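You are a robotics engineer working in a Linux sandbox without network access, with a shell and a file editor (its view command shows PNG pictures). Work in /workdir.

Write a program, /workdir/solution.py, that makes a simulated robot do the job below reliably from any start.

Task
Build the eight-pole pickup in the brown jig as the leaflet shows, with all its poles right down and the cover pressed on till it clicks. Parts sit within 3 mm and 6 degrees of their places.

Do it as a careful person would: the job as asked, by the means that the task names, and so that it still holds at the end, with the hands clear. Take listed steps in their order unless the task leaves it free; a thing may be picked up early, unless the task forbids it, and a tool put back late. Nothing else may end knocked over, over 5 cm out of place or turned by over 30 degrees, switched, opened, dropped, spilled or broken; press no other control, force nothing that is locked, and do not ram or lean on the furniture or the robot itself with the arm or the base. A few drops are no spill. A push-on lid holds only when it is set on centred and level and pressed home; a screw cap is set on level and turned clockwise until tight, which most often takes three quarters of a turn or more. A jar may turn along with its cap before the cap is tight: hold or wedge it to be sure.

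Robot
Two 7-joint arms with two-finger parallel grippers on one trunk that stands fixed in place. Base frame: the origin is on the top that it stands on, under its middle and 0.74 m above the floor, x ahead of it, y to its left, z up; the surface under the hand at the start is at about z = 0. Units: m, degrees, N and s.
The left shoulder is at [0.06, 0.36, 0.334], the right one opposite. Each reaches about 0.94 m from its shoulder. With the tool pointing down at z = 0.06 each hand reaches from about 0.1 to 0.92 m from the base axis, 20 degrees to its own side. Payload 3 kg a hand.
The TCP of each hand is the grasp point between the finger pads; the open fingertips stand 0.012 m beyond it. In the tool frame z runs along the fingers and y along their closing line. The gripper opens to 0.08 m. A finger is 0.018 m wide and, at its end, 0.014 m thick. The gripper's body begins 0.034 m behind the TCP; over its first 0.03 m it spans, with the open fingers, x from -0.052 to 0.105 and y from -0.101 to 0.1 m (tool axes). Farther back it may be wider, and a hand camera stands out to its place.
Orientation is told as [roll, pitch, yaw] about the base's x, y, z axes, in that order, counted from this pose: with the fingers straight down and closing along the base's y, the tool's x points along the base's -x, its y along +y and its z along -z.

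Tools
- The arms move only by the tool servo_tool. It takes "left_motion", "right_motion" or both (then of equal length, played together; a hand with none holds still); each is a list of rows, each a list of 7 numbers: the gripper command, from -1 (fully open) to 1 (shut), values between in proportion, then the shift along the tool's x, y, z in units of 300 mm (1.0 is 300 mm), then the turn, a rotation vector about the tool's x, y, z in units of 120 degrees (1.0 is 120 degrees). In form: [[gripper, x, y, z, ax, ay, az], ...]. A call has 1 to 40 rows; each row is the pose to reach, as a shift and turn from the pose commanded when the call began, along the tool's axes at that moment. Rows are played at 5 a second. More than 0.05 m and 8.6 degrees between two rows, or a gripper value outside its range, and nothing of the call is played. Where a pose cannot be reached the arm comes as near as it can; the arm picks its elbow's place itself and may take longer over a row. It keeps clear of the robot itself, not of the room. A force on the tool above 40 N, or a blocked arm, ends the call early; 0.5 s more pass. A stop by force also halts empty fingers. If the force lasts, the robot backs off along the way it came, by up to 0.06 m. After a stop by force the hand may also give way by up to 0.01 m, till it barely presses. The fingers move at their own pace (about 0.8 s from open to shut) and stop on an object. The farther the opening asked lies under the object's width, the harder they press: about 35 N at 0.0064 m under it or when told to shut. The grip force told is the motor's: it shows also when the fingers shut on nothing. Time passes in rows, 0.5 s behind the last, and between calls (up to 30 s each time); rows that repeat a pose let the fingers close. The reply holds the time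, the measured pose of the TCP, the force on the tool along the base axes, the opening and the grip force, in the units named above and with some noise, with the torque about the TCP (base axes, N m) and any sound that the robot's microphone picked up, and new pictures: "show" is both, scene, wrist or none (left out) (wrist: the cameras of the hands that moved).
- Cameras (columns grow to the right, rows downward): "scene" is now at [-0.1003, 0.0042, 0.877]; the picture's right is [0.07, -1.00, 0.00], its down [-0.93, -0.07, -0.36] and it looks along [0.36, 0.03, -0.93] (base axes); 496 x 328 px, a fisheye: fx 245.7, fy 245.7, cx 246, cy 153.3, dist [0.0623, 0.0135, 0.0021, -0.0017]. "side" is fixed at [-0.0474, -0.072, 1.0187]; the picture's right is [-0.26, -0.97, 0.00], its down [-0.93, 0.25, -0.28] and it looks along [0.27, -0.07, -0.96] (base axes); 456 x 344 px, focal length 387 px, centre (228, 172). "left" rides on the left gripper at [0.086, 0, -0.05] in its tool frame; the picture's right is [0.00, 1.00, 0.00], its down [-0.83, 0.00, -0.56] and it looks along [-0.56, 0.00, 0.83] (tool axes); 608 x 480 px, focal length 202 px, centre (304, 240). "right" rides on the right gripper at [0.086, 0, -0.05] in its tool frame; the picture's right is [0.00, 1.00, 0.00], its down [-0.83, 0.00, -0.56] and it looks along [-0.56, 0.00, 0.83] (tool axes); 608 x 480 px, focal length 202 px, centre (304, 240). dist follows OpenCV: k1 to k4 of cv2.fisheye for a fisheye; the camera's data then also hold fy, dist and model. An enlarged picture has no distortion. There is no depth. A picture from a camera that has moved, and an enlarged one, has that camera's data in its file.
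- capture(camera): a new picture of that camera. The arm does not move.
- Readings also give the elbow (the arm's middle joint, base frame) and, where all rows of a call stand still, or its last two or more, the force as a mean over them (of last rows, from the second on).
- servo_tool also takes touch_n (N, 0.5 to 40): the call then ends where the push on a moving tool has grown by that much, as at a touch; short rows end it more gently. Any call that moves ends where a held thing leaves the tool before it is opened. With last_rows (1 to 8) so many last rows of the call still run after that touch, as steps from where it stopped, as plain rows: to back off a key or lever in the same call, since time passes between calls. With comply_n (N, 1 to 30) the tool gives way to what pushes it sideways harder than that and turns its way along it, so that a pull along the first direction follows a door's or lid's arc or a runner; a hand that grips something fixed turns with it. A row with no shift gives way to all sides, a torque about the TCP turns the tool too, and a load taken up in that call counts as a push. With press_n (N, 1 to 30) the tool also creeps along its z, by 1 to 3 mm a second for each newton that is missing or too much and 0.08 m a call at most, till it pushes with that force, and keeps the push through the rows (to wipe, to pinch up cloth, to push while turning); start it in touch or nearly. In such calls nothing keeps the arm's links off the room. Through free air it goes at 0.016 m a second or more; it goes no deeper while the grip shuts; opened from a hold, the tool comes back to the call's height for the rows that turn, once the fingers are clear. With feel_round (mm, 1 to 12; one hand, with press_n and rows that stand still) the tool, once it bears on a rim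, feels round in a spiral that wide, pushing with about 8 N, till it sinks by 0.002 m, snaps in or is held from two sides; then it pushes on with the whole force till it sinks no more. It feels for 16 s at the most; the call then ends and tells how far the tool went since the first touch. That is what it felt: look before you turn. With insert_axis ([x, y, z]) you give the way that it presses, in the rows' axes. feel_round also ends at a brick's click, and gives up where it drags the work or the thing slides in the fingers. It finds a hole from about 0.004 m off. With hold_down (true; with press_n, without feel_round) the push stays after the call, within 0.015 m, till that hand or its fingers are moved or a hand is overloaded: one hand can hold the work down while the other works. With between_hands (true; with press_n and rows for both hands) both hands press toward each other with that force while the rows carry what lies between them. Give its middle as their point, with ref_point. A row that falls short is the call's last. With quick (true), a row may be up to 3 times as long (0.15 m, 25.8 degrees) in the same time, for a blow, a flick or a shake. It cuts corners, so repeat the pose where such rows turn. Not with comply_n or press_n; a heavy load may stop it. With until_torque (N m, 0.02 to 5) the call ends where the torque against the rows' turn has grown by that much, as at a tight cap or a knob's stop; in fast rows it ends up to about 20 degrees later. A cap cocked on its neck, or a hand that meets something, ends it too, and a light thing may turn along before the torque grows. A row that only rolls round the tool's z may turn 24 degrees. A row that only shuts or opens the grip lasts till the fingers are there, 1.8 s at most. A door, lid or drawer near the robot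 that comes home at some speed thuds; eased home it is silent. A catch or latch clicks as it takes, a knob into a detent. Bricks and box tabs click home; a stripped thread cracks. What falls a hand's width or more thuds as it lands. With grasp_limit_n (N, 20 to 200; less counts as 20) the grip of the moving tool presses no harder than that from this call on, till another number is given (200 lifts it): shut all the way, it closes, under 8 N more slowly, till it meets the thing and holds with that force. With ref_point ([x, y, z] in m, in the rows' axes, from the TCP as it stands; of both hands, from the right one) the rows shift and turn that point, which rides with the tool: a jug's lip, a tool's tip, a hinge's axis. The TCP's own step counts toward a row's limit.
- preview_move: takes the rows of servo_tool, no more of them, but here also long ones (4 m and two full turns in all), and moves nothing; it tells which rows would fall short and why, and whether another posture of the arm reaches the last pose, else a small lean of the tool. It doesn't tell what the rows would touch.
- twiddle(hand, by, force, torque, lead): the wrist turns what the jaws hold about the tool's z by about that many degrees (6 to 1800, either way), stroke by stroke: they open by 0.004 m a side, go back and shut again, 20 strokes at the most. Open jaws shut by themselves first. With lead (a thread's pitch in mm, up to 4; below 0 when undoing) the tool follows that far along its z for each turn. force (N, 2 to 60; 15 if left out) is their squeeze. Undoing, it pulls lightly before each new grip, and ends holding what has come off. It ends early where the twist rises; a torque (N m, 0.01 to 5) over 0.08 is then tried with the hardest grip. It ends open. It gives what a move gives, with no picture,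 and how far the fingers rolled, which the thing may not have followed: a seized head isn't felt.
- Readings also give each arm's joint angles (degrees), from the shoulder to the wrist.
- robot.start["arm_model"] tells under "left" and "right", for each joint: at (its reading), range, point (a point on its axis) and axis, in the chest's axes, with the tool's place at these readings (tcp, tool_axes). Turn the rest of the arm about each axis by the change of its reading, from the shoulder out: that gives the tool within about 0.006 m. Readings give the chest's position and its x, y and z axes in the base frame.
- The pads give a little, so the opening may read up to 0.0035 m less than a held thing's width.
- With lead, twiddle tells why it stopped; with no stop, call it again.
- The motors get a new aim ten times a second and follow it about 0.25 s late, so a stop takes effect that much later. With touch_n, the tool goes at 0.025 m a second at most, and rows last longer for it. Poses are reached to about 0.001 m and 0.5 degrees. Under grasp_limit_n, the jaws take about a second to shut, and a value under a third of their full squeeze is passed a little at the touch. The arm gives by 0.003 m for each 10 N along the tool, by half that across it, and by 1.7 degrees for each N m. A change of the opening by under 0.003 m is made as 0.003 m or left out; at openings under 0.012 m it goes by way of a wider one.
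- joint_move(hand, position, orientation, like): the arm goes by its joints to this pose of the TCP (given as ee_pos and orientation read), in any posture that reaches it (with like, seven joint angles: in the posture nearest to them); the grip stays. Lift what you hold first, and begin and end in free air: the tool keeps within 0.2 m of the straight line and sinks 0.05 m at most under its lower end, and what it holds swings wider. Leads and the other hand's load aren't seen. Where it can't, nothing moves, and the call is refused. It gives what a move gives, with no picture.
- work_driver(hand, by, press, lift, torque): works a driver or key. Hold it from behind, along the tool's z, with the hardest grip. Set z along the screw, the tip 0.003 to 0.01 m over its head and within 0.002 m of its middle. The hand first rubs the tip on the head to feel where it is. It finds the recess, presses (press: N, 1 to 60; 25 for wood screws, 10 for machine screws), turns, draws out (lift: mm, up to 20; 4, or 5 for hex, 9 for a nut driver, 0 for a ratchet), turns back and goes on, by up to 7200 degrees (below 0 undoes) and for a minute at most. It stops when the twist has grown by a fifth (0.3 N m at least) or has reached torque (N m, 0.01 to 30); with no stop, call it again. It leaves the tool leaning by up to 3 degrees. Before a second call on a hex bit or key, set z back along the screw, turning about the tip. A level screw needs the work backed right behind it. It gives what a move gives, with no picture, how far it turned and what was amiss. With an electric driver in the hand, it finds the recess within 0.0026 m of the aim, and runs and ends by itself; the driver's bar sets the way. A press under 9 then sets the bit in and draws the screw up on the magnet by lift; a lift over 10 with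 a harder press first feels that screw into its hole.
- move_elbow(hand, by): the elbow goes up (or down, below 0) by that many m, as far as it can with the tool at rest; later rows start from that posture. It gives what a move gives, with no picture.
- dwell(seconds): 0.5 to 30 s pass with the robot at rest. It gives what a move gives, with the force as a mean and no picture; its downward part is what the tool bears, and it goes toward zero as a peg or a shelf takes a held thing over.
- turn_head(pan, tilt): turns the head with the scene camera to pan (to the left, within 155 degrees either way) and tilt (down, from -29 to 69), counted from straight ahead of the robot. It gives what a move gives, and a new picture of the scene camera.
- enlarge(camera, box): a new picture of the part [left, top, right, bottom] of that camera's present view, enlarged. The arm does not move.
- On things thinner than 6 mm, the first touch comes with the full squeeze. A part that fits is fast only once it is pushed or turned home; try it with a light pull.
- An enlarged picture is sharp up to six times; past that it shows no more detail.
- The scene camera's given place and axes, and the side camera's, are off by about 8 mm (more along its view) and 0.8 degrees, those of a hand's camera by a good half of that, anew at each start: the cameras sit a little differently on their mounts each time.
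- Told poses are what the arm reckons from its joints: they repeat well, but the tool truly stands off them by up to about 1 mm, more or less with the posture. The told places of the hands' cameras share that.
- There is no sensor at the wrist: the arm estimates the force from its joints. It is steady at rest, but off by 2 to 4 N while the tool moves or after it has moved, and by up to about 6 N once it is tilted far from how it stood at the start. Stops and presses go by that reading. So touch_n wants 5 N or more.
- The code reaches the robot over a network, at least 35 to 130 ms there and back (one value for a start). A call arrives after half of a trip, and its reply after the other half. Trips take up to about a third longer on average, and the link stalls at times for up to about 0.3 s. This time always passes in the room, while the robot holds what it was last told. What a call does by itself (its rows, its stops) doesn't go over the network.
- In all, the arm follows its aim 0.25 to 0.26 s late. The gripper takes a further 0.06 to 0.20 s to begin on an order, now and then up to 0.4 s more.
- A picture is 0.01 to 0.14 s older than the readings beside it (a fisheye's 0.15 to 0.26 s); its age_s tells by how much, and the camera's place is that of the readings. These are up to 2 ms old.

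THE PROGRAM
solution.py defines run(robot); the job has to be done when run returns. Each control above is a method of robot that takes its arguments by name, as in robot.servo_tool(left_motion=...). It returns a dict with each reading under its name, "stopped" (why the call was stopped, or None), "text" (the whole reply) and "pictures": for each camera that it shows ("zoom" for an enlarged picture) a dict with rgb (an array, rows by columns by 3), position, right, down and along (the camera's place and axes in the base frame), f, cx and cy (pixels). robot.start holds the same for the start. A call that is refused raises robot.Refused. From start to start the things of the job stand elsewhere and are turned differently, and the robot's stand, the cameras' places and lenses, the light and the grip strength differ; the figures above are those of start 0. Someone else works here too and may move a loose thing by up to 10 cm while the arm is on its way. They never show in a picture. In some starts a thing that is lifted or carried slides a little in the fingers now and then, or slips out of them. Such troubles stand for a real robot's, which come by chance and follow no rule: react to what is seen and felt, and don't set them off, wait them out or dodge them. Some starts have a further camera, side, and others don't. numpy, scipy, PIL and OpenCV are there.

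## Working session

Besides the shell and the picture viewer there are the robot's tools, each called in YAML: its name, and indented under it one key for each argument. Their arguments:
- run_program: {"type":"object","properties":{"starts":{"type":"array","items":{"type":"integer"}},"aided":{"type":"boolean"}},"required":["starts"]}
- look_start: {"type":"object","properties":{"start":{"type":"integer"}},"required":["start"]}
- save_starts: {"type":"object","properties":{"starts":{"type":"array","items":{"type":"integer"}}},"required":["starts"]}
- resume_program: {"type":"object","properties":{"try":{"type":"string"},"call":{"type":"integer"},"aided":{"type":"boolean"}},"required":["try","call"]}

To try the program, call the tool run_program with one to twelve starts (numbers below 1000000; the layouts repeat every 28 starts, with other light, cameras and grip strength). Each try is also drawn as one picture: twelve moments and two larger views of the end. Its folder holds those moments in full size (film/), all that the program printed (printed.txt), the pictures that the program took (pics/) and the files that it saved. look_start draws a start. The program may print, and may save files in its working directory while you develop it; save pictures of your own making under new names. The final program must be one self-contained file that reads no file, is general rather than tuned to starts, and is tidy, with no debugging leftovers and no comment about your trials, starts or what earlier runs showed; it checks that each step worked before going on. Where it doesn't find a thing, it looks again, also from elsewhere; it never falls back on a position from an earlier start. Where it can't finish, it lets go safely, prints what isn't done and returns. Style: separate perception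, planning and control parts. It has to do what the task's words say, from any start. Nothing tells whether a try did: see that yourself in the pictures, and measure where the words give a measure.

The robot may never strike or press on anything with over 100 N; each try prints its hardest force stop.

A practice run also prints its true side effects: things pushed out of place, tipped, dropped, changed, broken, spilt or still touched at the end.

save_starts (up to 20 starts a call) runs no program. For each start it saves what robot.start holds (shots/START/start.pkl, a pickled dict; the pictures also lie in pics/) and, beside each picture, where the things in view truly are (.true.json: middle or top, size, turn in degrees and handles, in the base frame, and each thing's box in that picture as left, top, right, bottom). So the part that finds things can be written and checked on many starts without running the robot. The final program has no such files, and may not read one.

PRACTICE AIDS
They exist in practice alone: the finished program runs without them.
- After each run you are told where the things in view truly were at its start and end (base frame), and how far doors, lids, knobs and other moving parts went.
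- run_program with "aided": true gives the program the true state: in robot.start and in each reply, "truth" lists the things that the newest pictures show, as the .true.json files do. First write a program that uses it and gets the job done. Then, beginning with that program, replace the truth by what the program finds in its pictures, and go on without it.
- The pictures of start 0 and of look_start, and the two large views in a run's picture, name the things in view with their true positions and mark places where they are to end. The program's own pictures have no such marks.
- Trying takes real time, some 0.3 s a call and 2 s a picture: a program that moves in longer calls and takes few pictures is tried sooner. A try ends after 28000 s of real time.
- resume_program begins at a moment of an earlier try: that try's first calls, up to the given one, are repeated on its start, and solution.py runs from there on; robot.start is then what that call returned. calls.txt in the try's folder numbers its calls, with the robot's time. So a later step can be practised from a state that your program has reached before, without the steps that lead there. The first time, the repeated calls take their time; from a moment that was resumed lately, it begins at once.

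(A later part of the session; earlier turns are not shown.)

```bash
cd /workdir; ls; wc -l src/*.py; cat mk.sh; cat src/00*.py 2>/dev/null; cat src/10_geometry.py src/20_parts.py
```

```text
b.py
b2.py
ba.py
c.py
c2.py
dims.py
dims2.py
explib.py
he_b.pkl
lay.py
lib.py
mk.sh
off.py
pics
pv.pkl
pvf.pkl
runs
shots
solution.py
src
start0
t_c2.py
t_cal.py
t_d.py
t_ik.py
t_pl.py
t_pv.py
t_pv2.py
t_sv.py
t_sv2.py
v
x1.py
x2.py
xutil.py
  228 src/10_geometry.py
  158 src/20_parts.py
  167 src/30_vision.py
  258 src/40_survey.py
   85 src/50_kinematics.py
  447 src/60_planning.py
  148 src/70_control.py
 1491 total
#!/bin/bash
# lib.py = all sections; solution.py = lib + optional extra file
cd /workdir; cat src/[0-9]*.py > lib.py
if [ -n "$1" ]; then cat lib.py "$@" > solution.py; fi
"""Builds the eight-pole pickup in its jig.

Lengths are in mm and angles in degrees; a pose is a 4 x 4 matrix. The file has
five parts: geometry, perception, planning, control and the task itself.
"""
import functools
import itertools
from dataclasses import dataclass

import cv2
import numpy as np
from scipy import fft, ndimage
from scipy.spatial import ConvexHull
from scipy.spatial.transform import Rotation

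# =============================================================================
# Geometry
# =============================================================================

HANDS = ("left", "right")
UP = np.array([0.0, 0.0, 1.0])
POINTING_DOWN = np.diag([-1.0, 1.0, -1.0])
CORNERS = ((1, 1), (-1, 1), (-1, -1), (1, -1))


def frame(rotation, position):
    pose = np.eye(4)
    pose[:3, :3], pose[:3, 3] = rotation, position
    return pose


def motion(x=0.0, y=0.0, z=0.0, rx=0.0, ry=0.0, rz=0.0):
    """The pose that a shift and a rotation vector lead to."""
    return frame(cv2.Rodrigues(np.radians([rx, ry, rz], dtype=float))[0], (x, y, z))


def motion_of(pose):
    """The six numbers that motion() turns into this pose."""
    return np.r_[pose[:3, 3], Rotation.from_matrix(pose[:3, :3]).as_rotvec(degrees=True)]


def inverse(pose):
    return frame(pose[:3, :3].T, -pose[:3, :3].T @ pose[:3, 3])


def transform(pose, points):
    return np.asarray(points, float) @ pose[:3, :3].T + pose[:3, 3]


def shifted(pose, shift):
    """The pose moved along the base axes."""
    return frame(pose[:3, :3], pose[:3, 3] + shift)


def yaw_of(pose):
    return np.degrees(np.arctan2(pose[1, 0], pose[0, 0]))


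def tilt_of(pose):
    return np.degrees(np.arccos(np.clip(abs(pose[2, 2]), 0, 1)))


def flattened(pose, z=None):
    """The level pose with the same place and yaw."""
    return motion(pose[0, 3], pose[1, 3], pose[2, 3] if z is None else z, rz=yaw_of(pose))


def raised(pose, height):
    return shifted(pose, height * UP)


def tool_pose(x, y, z, yaw=0.0, pitch=0.0):
    """A tool that points down; a pitch above zero leans the hand away from its camera's side."""
    return motion(x, y, z, rz=yaw) @ frame(POINTING_DOWN, (0, 0, 0)) @ motion(ry=pitch)


def station_of(tool):
    """The five numbers that tool_pose() turns into this pose."""
    return np.r_[tool[:3, 3], np.degrees([np.arctan2(-tool[0, 1], tool[1, 1]), np.arctan2(tool[2, 0], -tool[2, 2])])]


def wrapped(angle):
    return (angle + 180) % 360 - 180


def gap_between(a, b):
    """Distance and angle from one pose to another."""
    step = motion_of(inverse(a) @ b)
    return np.linalg.norm(step[:3]), np.linalg.norm(step[3:])


def blend(a, b, share):
    return a @ motion(*(share * motion_of(inverse(a) @ b)))


def unit(vectors):
    vectors = np.asarray(vectors, float)
    return vectors / np.maximum(np.linalg.norm(vectors, axis=-1, keepdims=True), 1e-9)


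def rectangle(half_x, half_y, x=0.0, y=0.0, radius=0.0, pieces=5):
    """Corner points of a rectangle, anticlockwise, with rounded corners if asked."""
    turns = np.linspace(0, np.pi / 2, pieces + 1) if radius else np.zeros(1)
    return np.vstack([np.c_[x + sx * (half_x - radius) + radius * np.cos(turns + k * np.pi / 2),
                            y + sy * (half_y - radius) + radius * np.sin(turns + k * np.pi / 2)]
                      for k, (sx, sy) in enumerate(CORNERS)])


def ring(radius, x=0.0, y=0.0, pieces=16):
    turns = np.arange(pieces) * 2 * np.pi / pieces
    return np.c_[x + radius * np.cos(turns), y + radius * np.sin(turns)]


def distance_to_segment(points, start, end):
    share = ((points - start) @ (end - start) / np.sum((end - start) ** 2)).clip(0, 1)
    return np.linalg.norm(points - start - share[..., None] * (end - start), axis=-1)


class Solid:
    """A convex body, kept as its corners and the planes that bound it."""

    def __init__(self, corners, normals=None):
        self.corners = np.asarray(corners, float)
        if normals is None:
            normals = np.unique(ConvexHull(self.corners).equations[:, :3].round(5), axis=0)
        self.normals, self.offsets = normals, (self.corners @ normals.T).max(axis=0)
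        self.low, self.high = self.corners.min(axis=0), self.corners.max(axis=0)

    @classmethod
    def prism(cls, outline, foot, top):
        return cls([(*corner, z) for corner in outline for z in (foot, top)])

    @classmethod
    def box(cls, xs, ys, zs):
        return cls(list(itertools.product(xs, ys, zs)), np.vstack([np.eye(3), -np.eye(3)]))

    def placed(self, pose):
        return Solid(transform(pose, self.corners), self.normals @ pose[:3, :3].T)

    def swept(self, shift):
        """The room that the body takes up on a straight move."""
        sides = np.cross(self.normals, shift)
        sides = unit(sides[np.linalg.norm(sides, axis=1) > 1e-3])
        return Solid(np.vstack([self.corners, self.corners + shift]), np.vstack([self.normals, sides, -sides]))

    def distance(self, points):
        """A lower bound of the distance to each point; below zero inside."""
        return (points @ self.normals.T - self.offsets).max(axis=-1)

    def separation(self, other):
        """A lower bound of the distance to another body; below zero if they may overlap."""
        return max(((other.corners @ self.normals.T).min(axis=0) - self.offsets).max(),
                   ((self.corners @ other.normals.T).min(axis=0) - other.offsets).max())

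    def may_hide(self, points, eye):
        """False if one of its planes has the eye and all the points well outside."""
        return (np.minimum((points @ self.normals.T).min(axis=0), self.normals @ eye) - self.offsets).max() < 1

    def hides(self, points, eye, margin):
        """Whether the body, grown by the margin, lies between each point and the eye."""
        height = points @ self.normals.T - self.offsets - margin
        slope = (eye - points) @ self.normals.T
        slope[np.abs(slope) < 1e-9] = 1e-9
        crossing = -height / slope
        enter = np.where(slope < 0, crossing, 0.0).max(axis=1).clip(0.0)
        leave = np.where(slope > 0, crossing, 1.0).min(axis=1).clip(None, 1.0)
        return enter < leave


class Shape:
    """What a thing looks like: its edges, its upright rods and the solids that hide them."""

    def __init__(self, name, size, spacing=2.0):
        self.name, self.size, self.spacing = name, np.array(size, float), spacing
        self.hull = Solid.prism(rectangle(size[0] / 2, size[1] / 2), 0, size[2])
        self.points, self.tangents = np.zeros((0, 3)), np.zeros((0, 3))
        self.solids, self.rods = [], []

    def as_in(self, view):
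        """The shape as it was when this view was taken."""
        return self

    def add_line(self, start, end):
        start, end = np.array(start, float), np.array(end, float)
        count = max(1, round(np.linalg.norm(end - start) / self.spacing))
        shares = (np.arange(count)[:, None] + 0.5) / count
        self.points = np.vstack([self.points, start + shares * (end - start)])
        self.tangents = np.vstack([self.tangents, np.tile(unit(end - start), (count, 1))])

    def add_loop(self, outline, z):
        for start, end in zip(outline, np.roll(outline, -1, axis=0)):
            self.add_line((*start, z), (*end, z))

    def add_circle(self, radius, x, y, z, count=16):
        spokes = ring(1.0, pieces=count)
        self.points = np.vstack([self.points, np.c_[(x, y) + radius * spokes, np.full(count, z)]])
        self.tangents = np.vstack([self.tangents, np.c_[-spokes[:, 1], spokes[:, 0], np.zeros(count)]])

    def add_block(self, outline, foot, top, edges=("top",)):
        self.solids.append(Solid.prism(outline, foot, top))
        if "top" in edges:
            self.add_loop(outline, top)
        if "foot" in edges:
            self.add_loop(outline, foot)
        if "sides" in edges:
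            for corner in outline:
                self.add_line((*corner, foot), (*corner, top))

    def add_rod(self, radius, x, y, foot, top):
        self.rods.append((radius, x, y, foot, top))
        self.solids.append(Solid.prism(ring(radius, x, y, 12), foot, top))

    def edges_seen_from(self, eye):
        """Edge points and tangents, with the flanks that the rods show to this eye."""
        points, tangents = [self.points], [self.tangents]
        for radius, x, y, foot, top in self.rods:
            heights = np.linspace(foot, top, round((top - foot) / self.spacing) + 2)[1:-1]
            toward = eye[:2] - (x, y)
            bearing = np.arctan2(toward[1], toward[0])
            spread = np.arccos(min(1.0, radius / max(np.linalg.norm(toward), 1e-6)))
            for turn in (bearing - spread, bearing + spread):
                flank = (x + radius * np.cos(turn), y + radius * np.sin(turn))
                points.append(np.c_[np.tile(flank, (len(heights), 1)), heights])
                tangents.append(np.tile(UP, (len(heights), 1)))
        return np.vstack(points), np.vstack(tangents)

    def solids_at(self, pose):
        return [solid.placed(pose) for solid in self.solids]


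# ----------------------------------------------------------------------------- the things of the job
# Each shape has its origin in the middle of its foot, x along its length and z up.

JIG_TOP = 14.0
HOLE_PLACES = (-28.5, -9.5, 9.5, 28.5)
ROW_PLACES = (-11.8, 11.8)


def jig_shape():
    shape = Shape("jig", (138, 79, 18))
    shape.add_block(rectangle(68.8, 39.5), 0, JIG_TOP, edges=())
    shape.add_loop(rectangle(68.8, 39.5), JIG_TOP - 0.3)
    for side in (-1, 1):
        shape.add_block(rectangle(2.83, 30.07, side * 48.85), JIG_TOP, 16.85, edges=("top", "foot"))
    for sx, sy in CORNERS:
        shape.add_block(rectangle(14.92, 2.76, sx * 31.1, sy * 27.31), JIG_TOP, 16.85, edges=("top", "foot"))
        shape.add_block(ring(3.2, sx * 61.1, sy * 30.0, 8), JIG_TOP, 18.0, edges=())
        shape.add_circle(5.17, sx * 61.1, sy * 30.0, 15.15)
    return shape


def baseplate_shape():
    shape = Shape("baseplate", (89.6, 46.6, 18))
    shape.add_block(rectangle(44.75, 23.35), 0, 2.2, edges=("top", "foot"))
    for side in (-1, 1):
        shape.add_block(rectangle(44.8, 2.52, 0, side * 20.75), 2.2, 8.0, edges=("top", "sides"))
        shape.add_block(rectangle(1.35, 5.8, side * 35.3), 2.2, 6.9)
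    for sx, sy in CORNERS:
        shape.add_rod(1.5, sx * 40.25, sy * 11.8, 2.2, 15.0)
        shape.add_block(rectangle(1.93, 1.08, sx * 19.0, sy * 7.8), 2.2, 6.05)
    return shape


def magnet_shape():
    shape = Shape("magnet", (65.6, 11.8, 6), spacing=1.5)
    shape.add_block(rectangle(32.75, 5.87), 0, 5.95, edges=("top", "foot", "sides"))
    return shape


def coil_shape():
    shape = Shape("coil", (89, 22.5, 12))
    flange = rectangle(44.5, 11.25, radius=9.0)
    shape.add_block(flange, 0, 1.05, edges=("top", "foot"))
    shape.add_block(flange, 10.95, 12.0, edges=("top", "foot"))
    shape.add_block(rectangle(37, 10.3, radius=9.0, pieces=3), 1.05, 10.95, edges=())
    for x in HOLE_PLACES:
        shape.add_circle(5.17, x, 0, 12.0)
    for side in (-1, 1):
        shape.add_circle(2.12, side * 40.27, 0, 12.0, count=10)
    shape.hull = Solid.prism(rectangle(44.5, 11.25, radius=9.0, pieces=2), 0, 12)
    return shape


def pole_shape():
    shape = Shape("pole", (9.5, 9.5, 24), spacing=1.2)
    shape.add_rod(4.75, 0, 0, 1.2, 22.8)
    shape.add_circle(3.98, 0, 0, 24.0, count=24)
    for z in (1.2, 22.8):
        shape.add_circle(4.75, 0, 0, z, count=24)
    shape.hull = Solid.prism(ring(4.9, pieces=12), 0, 24)
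    return shape


def cover_shape():
    shape = Shape("cover", (94.6, 51.4, 16))
    shape.add_block(rectangle(47.3, 25.65, radius=3.2, pieces=2), 0, 15.5, edges=("foot",))
    shape.add_loop(rectangle(46.75, 25.2, radius=2.6, pieces=2), 16.0)
    for x, y in itertools.product(HOLE_PLACES, ROW_PLACES):
        shape.add_circle(5.7, x, y, 16.0)
    return shape


def rack_shape():
    shape = Shape("rack", (130.6, 61.8, 7.5))
    shape.add_block(rectangle(65.3, 30.9), 0, 7.4, edges=("top", "foot"))
    for x, y in itertools.product((-48.35, -16.1, 16.1, 48.35), (-16.1, 16.1)):
        shape.add_circle(5.44, x, y, 7.4)
    return shape


def box_shape(length, width, height):
    shape = Shape("box", (length, width, height))
    shape.add_block(rectangle(length / 2, width / 2), 0, height, edges=("top", "foot", "sides"))
    return shape


def leaflet_shape():
    """A card that stands like a tent, with its printed face towards -x."""
    shape = Shape("leaflet", (193, 420, 265), spacing=12.0)
    shape.hull = Solid([(x, y, z) for y in (-210, 210) for x, z in ((-96.5, 0), (0, 265), (96.5, 0))])
    shape.solids.append(shape.hull)
    shape.add_line((-96.5, -210, 0), (-96.5, 210, 0))
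    for y in (-210, 210):
        shape.add_line((-96.5, y, 0), (0, y, 265))
    return shape


JIG, BASEPLATE, MAGNET = jig_shape(), baseplate_shape(), magnet_shape()
COIL, POLE, COVER = coil_shape(), pole_shape(), cover_shape()
RACK, LEAFLET = rack_shape(), leaflet_shape()
BOXES = (box_shape(90, 52, 36), box_shape(100, 50, 34))

PARTS = ((BASEPLATE, 1), (MAGNET, 1), (COIL, 2), (POLE, 8), (COVER, 1))
LYING_POLE = motion(-12, 0, 4.75, ry=90)
RESTS = {POLE: (np.eye(4), LYING_POLE)}


# ----------------------------------------------------------------------------- the hand, in the tool frame

WIDE_OPEN = 80.0
FINGERTIP = 12.0
CAMERA_MOUNT = frame(np.array([[0, 1, 0], unit([-0.8265, 0, -0.563]), unit([-0.563, 0, 0.8265])]).T, (86, 0, -50))

# Edges of one finger that face the camera; y counts from the face of its pad.
FINGER_EDGES = (((8.84, 9.40, 9.61), (9.10, 9.33, -5.62)), ((8.69, 14.30, 9.47), (8.87, 14.35, -5.80)),
                ((8.13, 0.19, 10.17), (8.17, 9.20, 10.33)), ((10.51, 7.95, -5.97), (-8.69, 7.97, -5.95)),
                ((-8.84, 0.44, -5.28), (-8.71, 8.18, -5.56)), ((9.30, 15.85, -6.64), (10.36, 25.65, -23.13)),
                ((-8.79, 7.87, -5.79), (-9.92, 15.38, -18.81)), ((10.47, 25.14, -23.26), (10.44, 25.21, -35.26)))

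FINGER_SOLIDS = (
    Solid.box((-9, 9), (0, 14.4), (-6, FINGERTIP - 0.5)),
    Solid([(sx * x, y, z) for sx in (-1, 1) for x, y, z in
           ((9.5, 8, -6), (9.5, 15.9, -6), (10.5, 25.7, -23), (10.5, 25.7, -35), (10.5, 12, -35))]))

BODY_SOLIDS = (
    Solid([(sx * x, sy * y, z) for sx, sy in CORNERS for x, y, z in ((20, 102, -34), (31, 104, -90), (31, 104, -112))]),
    Solid([(x, sy * 20, z) for sy in (-1, 1) for x, z in ((70, -42), (106, -46), (112, -85), (20, -112), (20, -80))]),
    Solid.box((-55, -15), (-20, 20), (-82, -42)),
    Solid.prism(ring(46, pieces=8), -262, -112),
    Solid.prism(ring(88, pieces=8), -157, -118))


@functools.lru_cache(maxsize=64)
def finger_solids(opening):
    return [solid.placed(motion(y=side * opening / 2, rz=90 - 90 * side))
            for side in (-1, 1) for solid in FINGER_SOLIDS]


def hand_solids(opening):
    return [*finger_solids(opening), *BODY_SOLIDS]


class Fingers:
    """The edges of both fingers, at the opening that each view was taken with."""

    @staticmethod
    @functools.lru_cache(maxsize=8)
    def at(opening):
        shape = Shape("fingers", (18, opening + 50, 45), spacing=0.8)
        for side, edge in itertools.product((-1, 1), np.array(FINGER_EDGES)):
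            start, end = (edge + (0, opening / 2, 0)) * (1, side, 1)
            shape.add_line(start + 0.08 * (end - start), end + 0.08 * (start - end))
        return shape

    def as_in(self, view):
        return self.at(view.opening)
```

```bash
cd /workdir; cat src/30_vision.py src/50_kinematics.py
```

```text
# =============================================================================
# Perception: pictures and edge fitting
# =============================================================================

class View:
    """A picture with the pose of the camera that took it."""

    def __init__(self, picture, pose, screens=(), opening=80.0):
        self.rgb = np.ascontiguousarray(picture["rgb"])
        self.focal = float(picture["f"])
        self.centre = np.array([picture["cx"], picture["cy"]], float) - 0.5
        self.pose, self.screens, self.opening = pose, list(screens), opening
        self._light, self._fields = None, {}

    @property
    def eye(self):
        return self.pose[:3, 3]

    def project(self, points):
        local = (points - self.eye) @ self.pose[:3, :3]
        return self.centre + self.focal * local[..., :2] / np.maximum(local[..., 2:], 1e-3)

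    def holds(self, pixels, border=4.0):
        rows, columns = self.rgb.shape[:2]
        return ((pixels >= border) & (pixels <= (columns - 1 - border, rows - 1 - border))).all(axis=-1)

    def sees(self, points, screens=()):
        """Which points lie in the picture and are hidden neither by the hand nor by the screens."""
        seen = self.holds(self.project(points))
        if not seen.any():
            return seen
        for solid, margin in [*((solid, 0.8) for solid in self.screens), *((solid, -0.15) for solid in screens)]:
            if seen.any() and solid.may_hide(points, self.eye):
                seen[seen] = ~solid.hides(points[seen], self.eye, margin)
        return seen

    def grain_at(self, point):
        """Millimetres to a pixel at this point."""
        return max((point - self.eye) @ self.pose[:3, 2], 1.0) / self.focal

    @property
    def light(self):
        """The smoothed picture in linear light, where blur does not shift an edge."""
        if self._light is None:
            self._light = cv2.GaussianBlur((self.rgb.astype(np.float32) / 128) ** 2.2, (0, 0), 0.8)
        return self._light

    def field(self, blur):
        """Edge directions as doubled angles, of length near one on any clear edge."""
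        blur = round(2 * max(blur, 0.5)) / 2
        if blur not in self._fields:
            self._fields[blur] = cv2.GaussianBlur(edge_field(self.rgb), (0, 0), blur)
        return self._fields[blur]


def edge_field(rgb, faint=1.8):
    smooth = cv2.GaussianBlur(rgb.astype(np.float32), (0, 0), 0.9)
    dx, dy = (cv2.Sobel(smooth, -1, *order, scale=1 / 8) for order in ((1, 0), (0, 1)))
    doubled = np.dstack([(dx * dx - dy * dy).mean(axis=2), (2 * dx * dy).mean(axis=2)])
    strength = np.hypot(doubled[..., 0], doubled[..., 1])
    ridge = strength / (cv2.dilate(strength, np.ones((5, 5))) + 1e-6)
    return doubled * (ridge / (strength + faint ** 2))[..., None]


def sample(image, pixels, method=cv2.INTER_LINEAR):
    pixels = pixels.astype(np.float32)
    return cv2.remap(image, pixels[..., 0], pixels[..., 1], method, borderMode=cv2.BORDER_REPLICATE)


class Outline:
    """The edge points of a posed shape that one view shows, and how they move with the pose."""

    def __init__(self, view, shape, pose, screens=()):
        local, tangents = shape.edges_seen_from(transform(inverse(pose), view.eye))
        points = transform(pose, local)
        seen = view.sees(points, [*shape.solids_at(pose), *screens])
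        self.view, self.index, self.points = view, np.flatnonzero(seen), points[seen]
        self.pixels = view.project(self.points)
        self.along = unit(view.project(self.points + 0.05 * tangents[seen] @ pose[:3, :3].T) - self.pixels)
        self.across = self.along[:, ::-1] * (-1, 1)
        axes = pose[:3, :3].T
        speeds = np.concatenate([np.broadcast_to(axes, (len(self.points), 3, 3)),
                                 np.radians(np.cross(axes, (self.points - pose[:3, 3])[:, None]))], axis=1)
        self.flow = (view.project(self.points[:, None] + 0.01 * speeds) - self.pixels[:, None]).swapaxes(1, 2) / 0.01

    def scores(self, steps, blur):
        """Summed agreement with the picture's edges, for each small motion of the shape."""
        shifts = (self.flow.reshape(-1, 6) @ steps.T).reshape(len(self.pixels), 2, -1).transpose(0, 2, 1)
        values = sample(self.view.field(blur), self.pixels[:, None] + shifts)
        nx, ny = self.across.T
        return (nx * nx - ny * ny) @ values[..., 0] + (2 * nx * ny) @ values[..., 1]

    def offsets(self, reach, faint=1.2):
        """How far across each point the likeliest edge lies, in pixels, and how clear it is (0 to 1)."""
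        steps = np.arange(-reach - 1.5, reach + 1.6, 0.5)
        line = self.pixels[:, None] + steps[None, :, None] * self.across[:, None]
        profile = sum(sample(self.view.light, line + side * self.along[:, None], cv2.INTER_CUBIC)
                      for side in (-1.5, 0.0, 1.5)) / 3
        slope = np.sqrt(((profile[:, 2:] - profile[:, :-2]) ** 2).mean(axis=2))
        level = ndimage.uniform_filter1d(profile.mean(axis=2), 7, axis=1, mode="nearest")[:, 2:-2]
        before, here, after = slope[:, :-2], slope[:, 1:-1], slope[:, 2:]
        contrast = 58 * here / (level.clip(0) + 0.02) ** 0.545
        clarity = np.where((here >= before) & (here > after), contrast ** 2 / (contrast ** 2 + 9 * faint ** 2), 0.0)
        places = steps[2:-2] + 0.25 * (before - after) / np.minimum(before - 2 * here + after, -1e-9)
        merit = np.where(clarity > 0, clarity * np.exp(-0.5 * (places.clip(-99, 99) / (0.6 * reach)) ** 2), 0.0)
        best = (np.arange(len(merit)), merit.argmax(axis=1))
        return np.where(clarity[best] > 0, places[best], 0.0), clarity[best]


@dataclass
class Fit:
    pose: np.ndarray
    support: float = 0.0
    count: int = 0
    spread: np.ndarray = None


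def outlines_of(shape, pose, views, screens):
    outlines = [Outline(view, shape.as_in(view), pose, screens) for view in views]
    return [outline for outline in outlines if len(outline.pixels) >= 6]


def search(shape, pose, views, span, screens=(), keep=3):
    """The best few poses on a grid round this one; span is its half size in the shape's own axes."""
    outlines = outlines_of(shape, pose, views, screens)
    if not outlines:
        return []
    speed = np.sqrt(np.mean(np.vstack([(outline.flow ** 2).sum(axis=1) for outline in outlines]), axis=0))
    travel, blur = np.asarray(span, float) * speed, 1.0
    while np.prod(2 * np.floor(travel / (1.5 * blur) + 0.5) + 1) > 12000:
        blur += 0.5
    axes = [np.linspace(-half, half, 2 * count + 1) if count else np.zeros(1)
            for half, count in zip(span, np.floor(travel / (1.5 * blur) + 0.5).astype(int))]
    steps = np.stack(np.meshgrid(*axes, indexing="ij"), axis=-1)
    scores = sum(outline.scores(steps.reshape(-1, 6), blur) for outline in outlines).reshape(steps.shape[:-1])
    peaks = np.argwhere(scores == ndimage.maximum_filter(scores, 3, mode="nearest"))
    peaks = sorted(map(tuple, peaks), key=lambda peak: -scores[peak])[:keep]
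    return [pose @ motion(*steps[peak]) for peak in peaks]


def refine(shape, pose, views, anchor, leeway, screens=()):
    """Draws the shape onto the edges near it; leeway says how far it may stray from the anchor."""
    stiffness = np.diag(1 / np.maximum(leeway, 1e-3) ** 2)
    for reach, tolerance in ((4.0, 2.0), (3.0, 1.0), (2.0, 0.6), (2.0, 0.5)):
        outlines = outlines_of(shape, pose, views, screens)
        if not outlines:
            return Fit(pose)
        slopes = np.vstack([np.einsum("ni,nij->nj", outline.across, outline.flow) for outline in outlines])
        offsets, clarity = np.hstack([outline.offsets(reach) for outline in outlines])
        astray, step = motion_of(inverse(anchor) @ pose), np.zeros(6)
        for _ in range(4):
            weights = clarity / (1 + ((offsets - slopes @ step) / tolerance) ** 2)
            normal = (slopes.T * weights) @ slopes + stiffness
            step = np.linalg.solve(normal, slopes.T @ (weights * offsets) - stiffness @ astray)
        pose = pose @ motion(*step)
    support = np.mean(clarity * np.exp(-0.5 * ((offsets - slopes @ step) / 0.7) ** 2))
    return Fit(pose, float(support), len(offsets), np.sqrt(np.diag(np.linalg.inv(normal))))


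def locate(shape, guess, views, span, leeway=None, screens=()):
    """The pose near the guess that explains the pictures best."""
    leeway = np.asarray(span if leeway is None else leeway, float)
    starts = [guess, *search(shape, guess, views, span, screens)]
    fits = [refine(shape, start, views, guess, leeway, screens) for start in starts]
    return max(fits, key=lambda fit: fit.support * np.sqrt(fit.count))


# =============================================================================
# Planning: the arms' reach
# =============================================================================

def spin(axis, angles):
    """Rotation matrices about one axis, for an array of angles in radians."""
    cross = np.cross(np.eye(3), axis)
    angles = np.asarray(angles)[..., None, None]
    return np.eye(3) + np.sin(angles) * cross + (1 - np.cos(angles)) * cross @ cross


def turned(rotations, vectors):
    return (rotations @ np.asarray(vectors)[..., None])[..., 0]


def angle_about(axis, start, end):
    return np.arctan2(np.cross(start, end) @ axis, (start * end).sum(axis=-1) - (start @ axis) * (end @ axis))


def two_turns(outer, inner, start, end, branch):
    """Angles about two square axes, the inner one first, that take start to end; NaN if none do."""
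    along_outer, along_inner = end @ outer, start @ inner
    rest = (start * start).sum(axis=-1) - along_outer ** 2 - along_inner ** 2
    across = branch * np.sqrt(np.where(rest >= 0, rest, np.nan))
    middle = along_outer[..., None] * outer + along_inner[..., None] * inner + across[..., None] * np.cross(outer, inner)
    return angle_about(outer, middle, end), angle_about(inner, start, middle)


class Linkage:
    """Kinematics of one arm, from the model that the robot tells."""

    def __init__(self, start, hand):
        model = start["arm_model"][hand]
        chest = frame(np.array(start["chest axes"]).T, 1000 * np.array(start["chest position"]))
        self.rest, self.limits = np.array(model["at"]), np.array(model["range"])
        self.points = transform(chest, 1000 * np.array(model["point"]))
        self.axes = unit(np.array(model["axis"]) @ chest[:3, :3].T)
        tool = Rotation.from_matrix(np.array(model["tool_axes"]).T).as_matrix()
        self.tool = chest @ frame(tool, 1000 * np.array(model["tcp"]))
        self.shoulder = self.points[1]

    def postures(self, tool):
        """All postures that put the tool there, with the last joint in steps of four degrees."""
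        shoulder, elbow, wrist, flange = self.points[[1, 3, 5, 6]]
        last = np.radians(np.arange(*self.limits[6], 4.0) - self.rest[6])
        last, wrist_branch, shoulder_branch = (grid.ravel() for grid in np.meshgrid(last, (-1, 1), (-1, 1)))
        move = tool @ inverse(self.tool)
        rotation = move[:3, :3] @ spin(self.axes[6], -last)
        reach = transform(move, flange) + turned(rotation, wrist - flange) - shoulder
        upper, fore = shoulder - elbow, wrist - elbow
        cosine = (upper @ upper + fore @ fore - (reach ** 2).sum(axis=1)) / (
            2 * np.linalg.norm(upper) * np.linalg.norm(fore))
        opened = angle_about(self.axes[3], fore, upper)
        bend = opened - np.sign(opened) * np.arccos(np.where(np.abs(cosine) <= 1, cosine, np.nan))
        back = elbow + turned(spin(self.axes[3], -bend), upper) - wrist
        roll, pitch = two_turns(self.axes[4], self.axes[5], turned(rotation.transpose(0, 2, 1), -reach), back,
                                wrist_branch)
        ball = rotation @ spin(self.axes[5], -pitch) @ spin(self.axes[4], -roll) @ spin(self.axes[3], -bend)
        pan, lift = two_turns(self.axes[0], self.axes[1], np.tile(self.axes[2], (len(last), 1)), ball @ self.axes[2],
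                              shoulder_branch)
        twisted = spin(self.axes[1], -lift) @ spin(self.axes[0], -pan) @ ball @ self.axes[1]
        twist = angle_about(self.axes[2], self.axes[1], twisted)
        joints = self.rest + np.degrees(np.stack([pan, lift, twist, bend, roll, pitch, last], axis=1))
        middle = self.limits.mean(axis=1)
        joints = (joints - middle + 180) % 360 - 180 + middle
        return joints[self.slack(joints) > 0]

    def slack(self, joints):
        """Degrees left to the nearest joint limit."""
        return np.minimum(joints - self.limits[:, 0], self.limits[:, 1] - joints).min(axis=-1)

    def skeleton(self, joints):
        """The joints' places and the tool's pose, for an array of postures."""
        joints = np.atleast_2d(joints)
        rotation, shift = np.tile(np.eye(3), (len(joints), 1, 1)), np.zeros((len(joints), 3))
        places = []
        for point, axis, angles in zip(self.points, self.axes, np.radians(joints - self.rest).T):
            places.append(rotation @ point + shift)
            rotation = rotation @ spin(axis, angles)
            shift = places[-1] - rotation @ point
        moves = np.tile(np.eye(4), (len(joints), 1, 1))
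        moves[:, :3, :3], moves[:, :3, 3] = rotation, shift
        return np.stack(places, axis=1), moves @ self.tool
```

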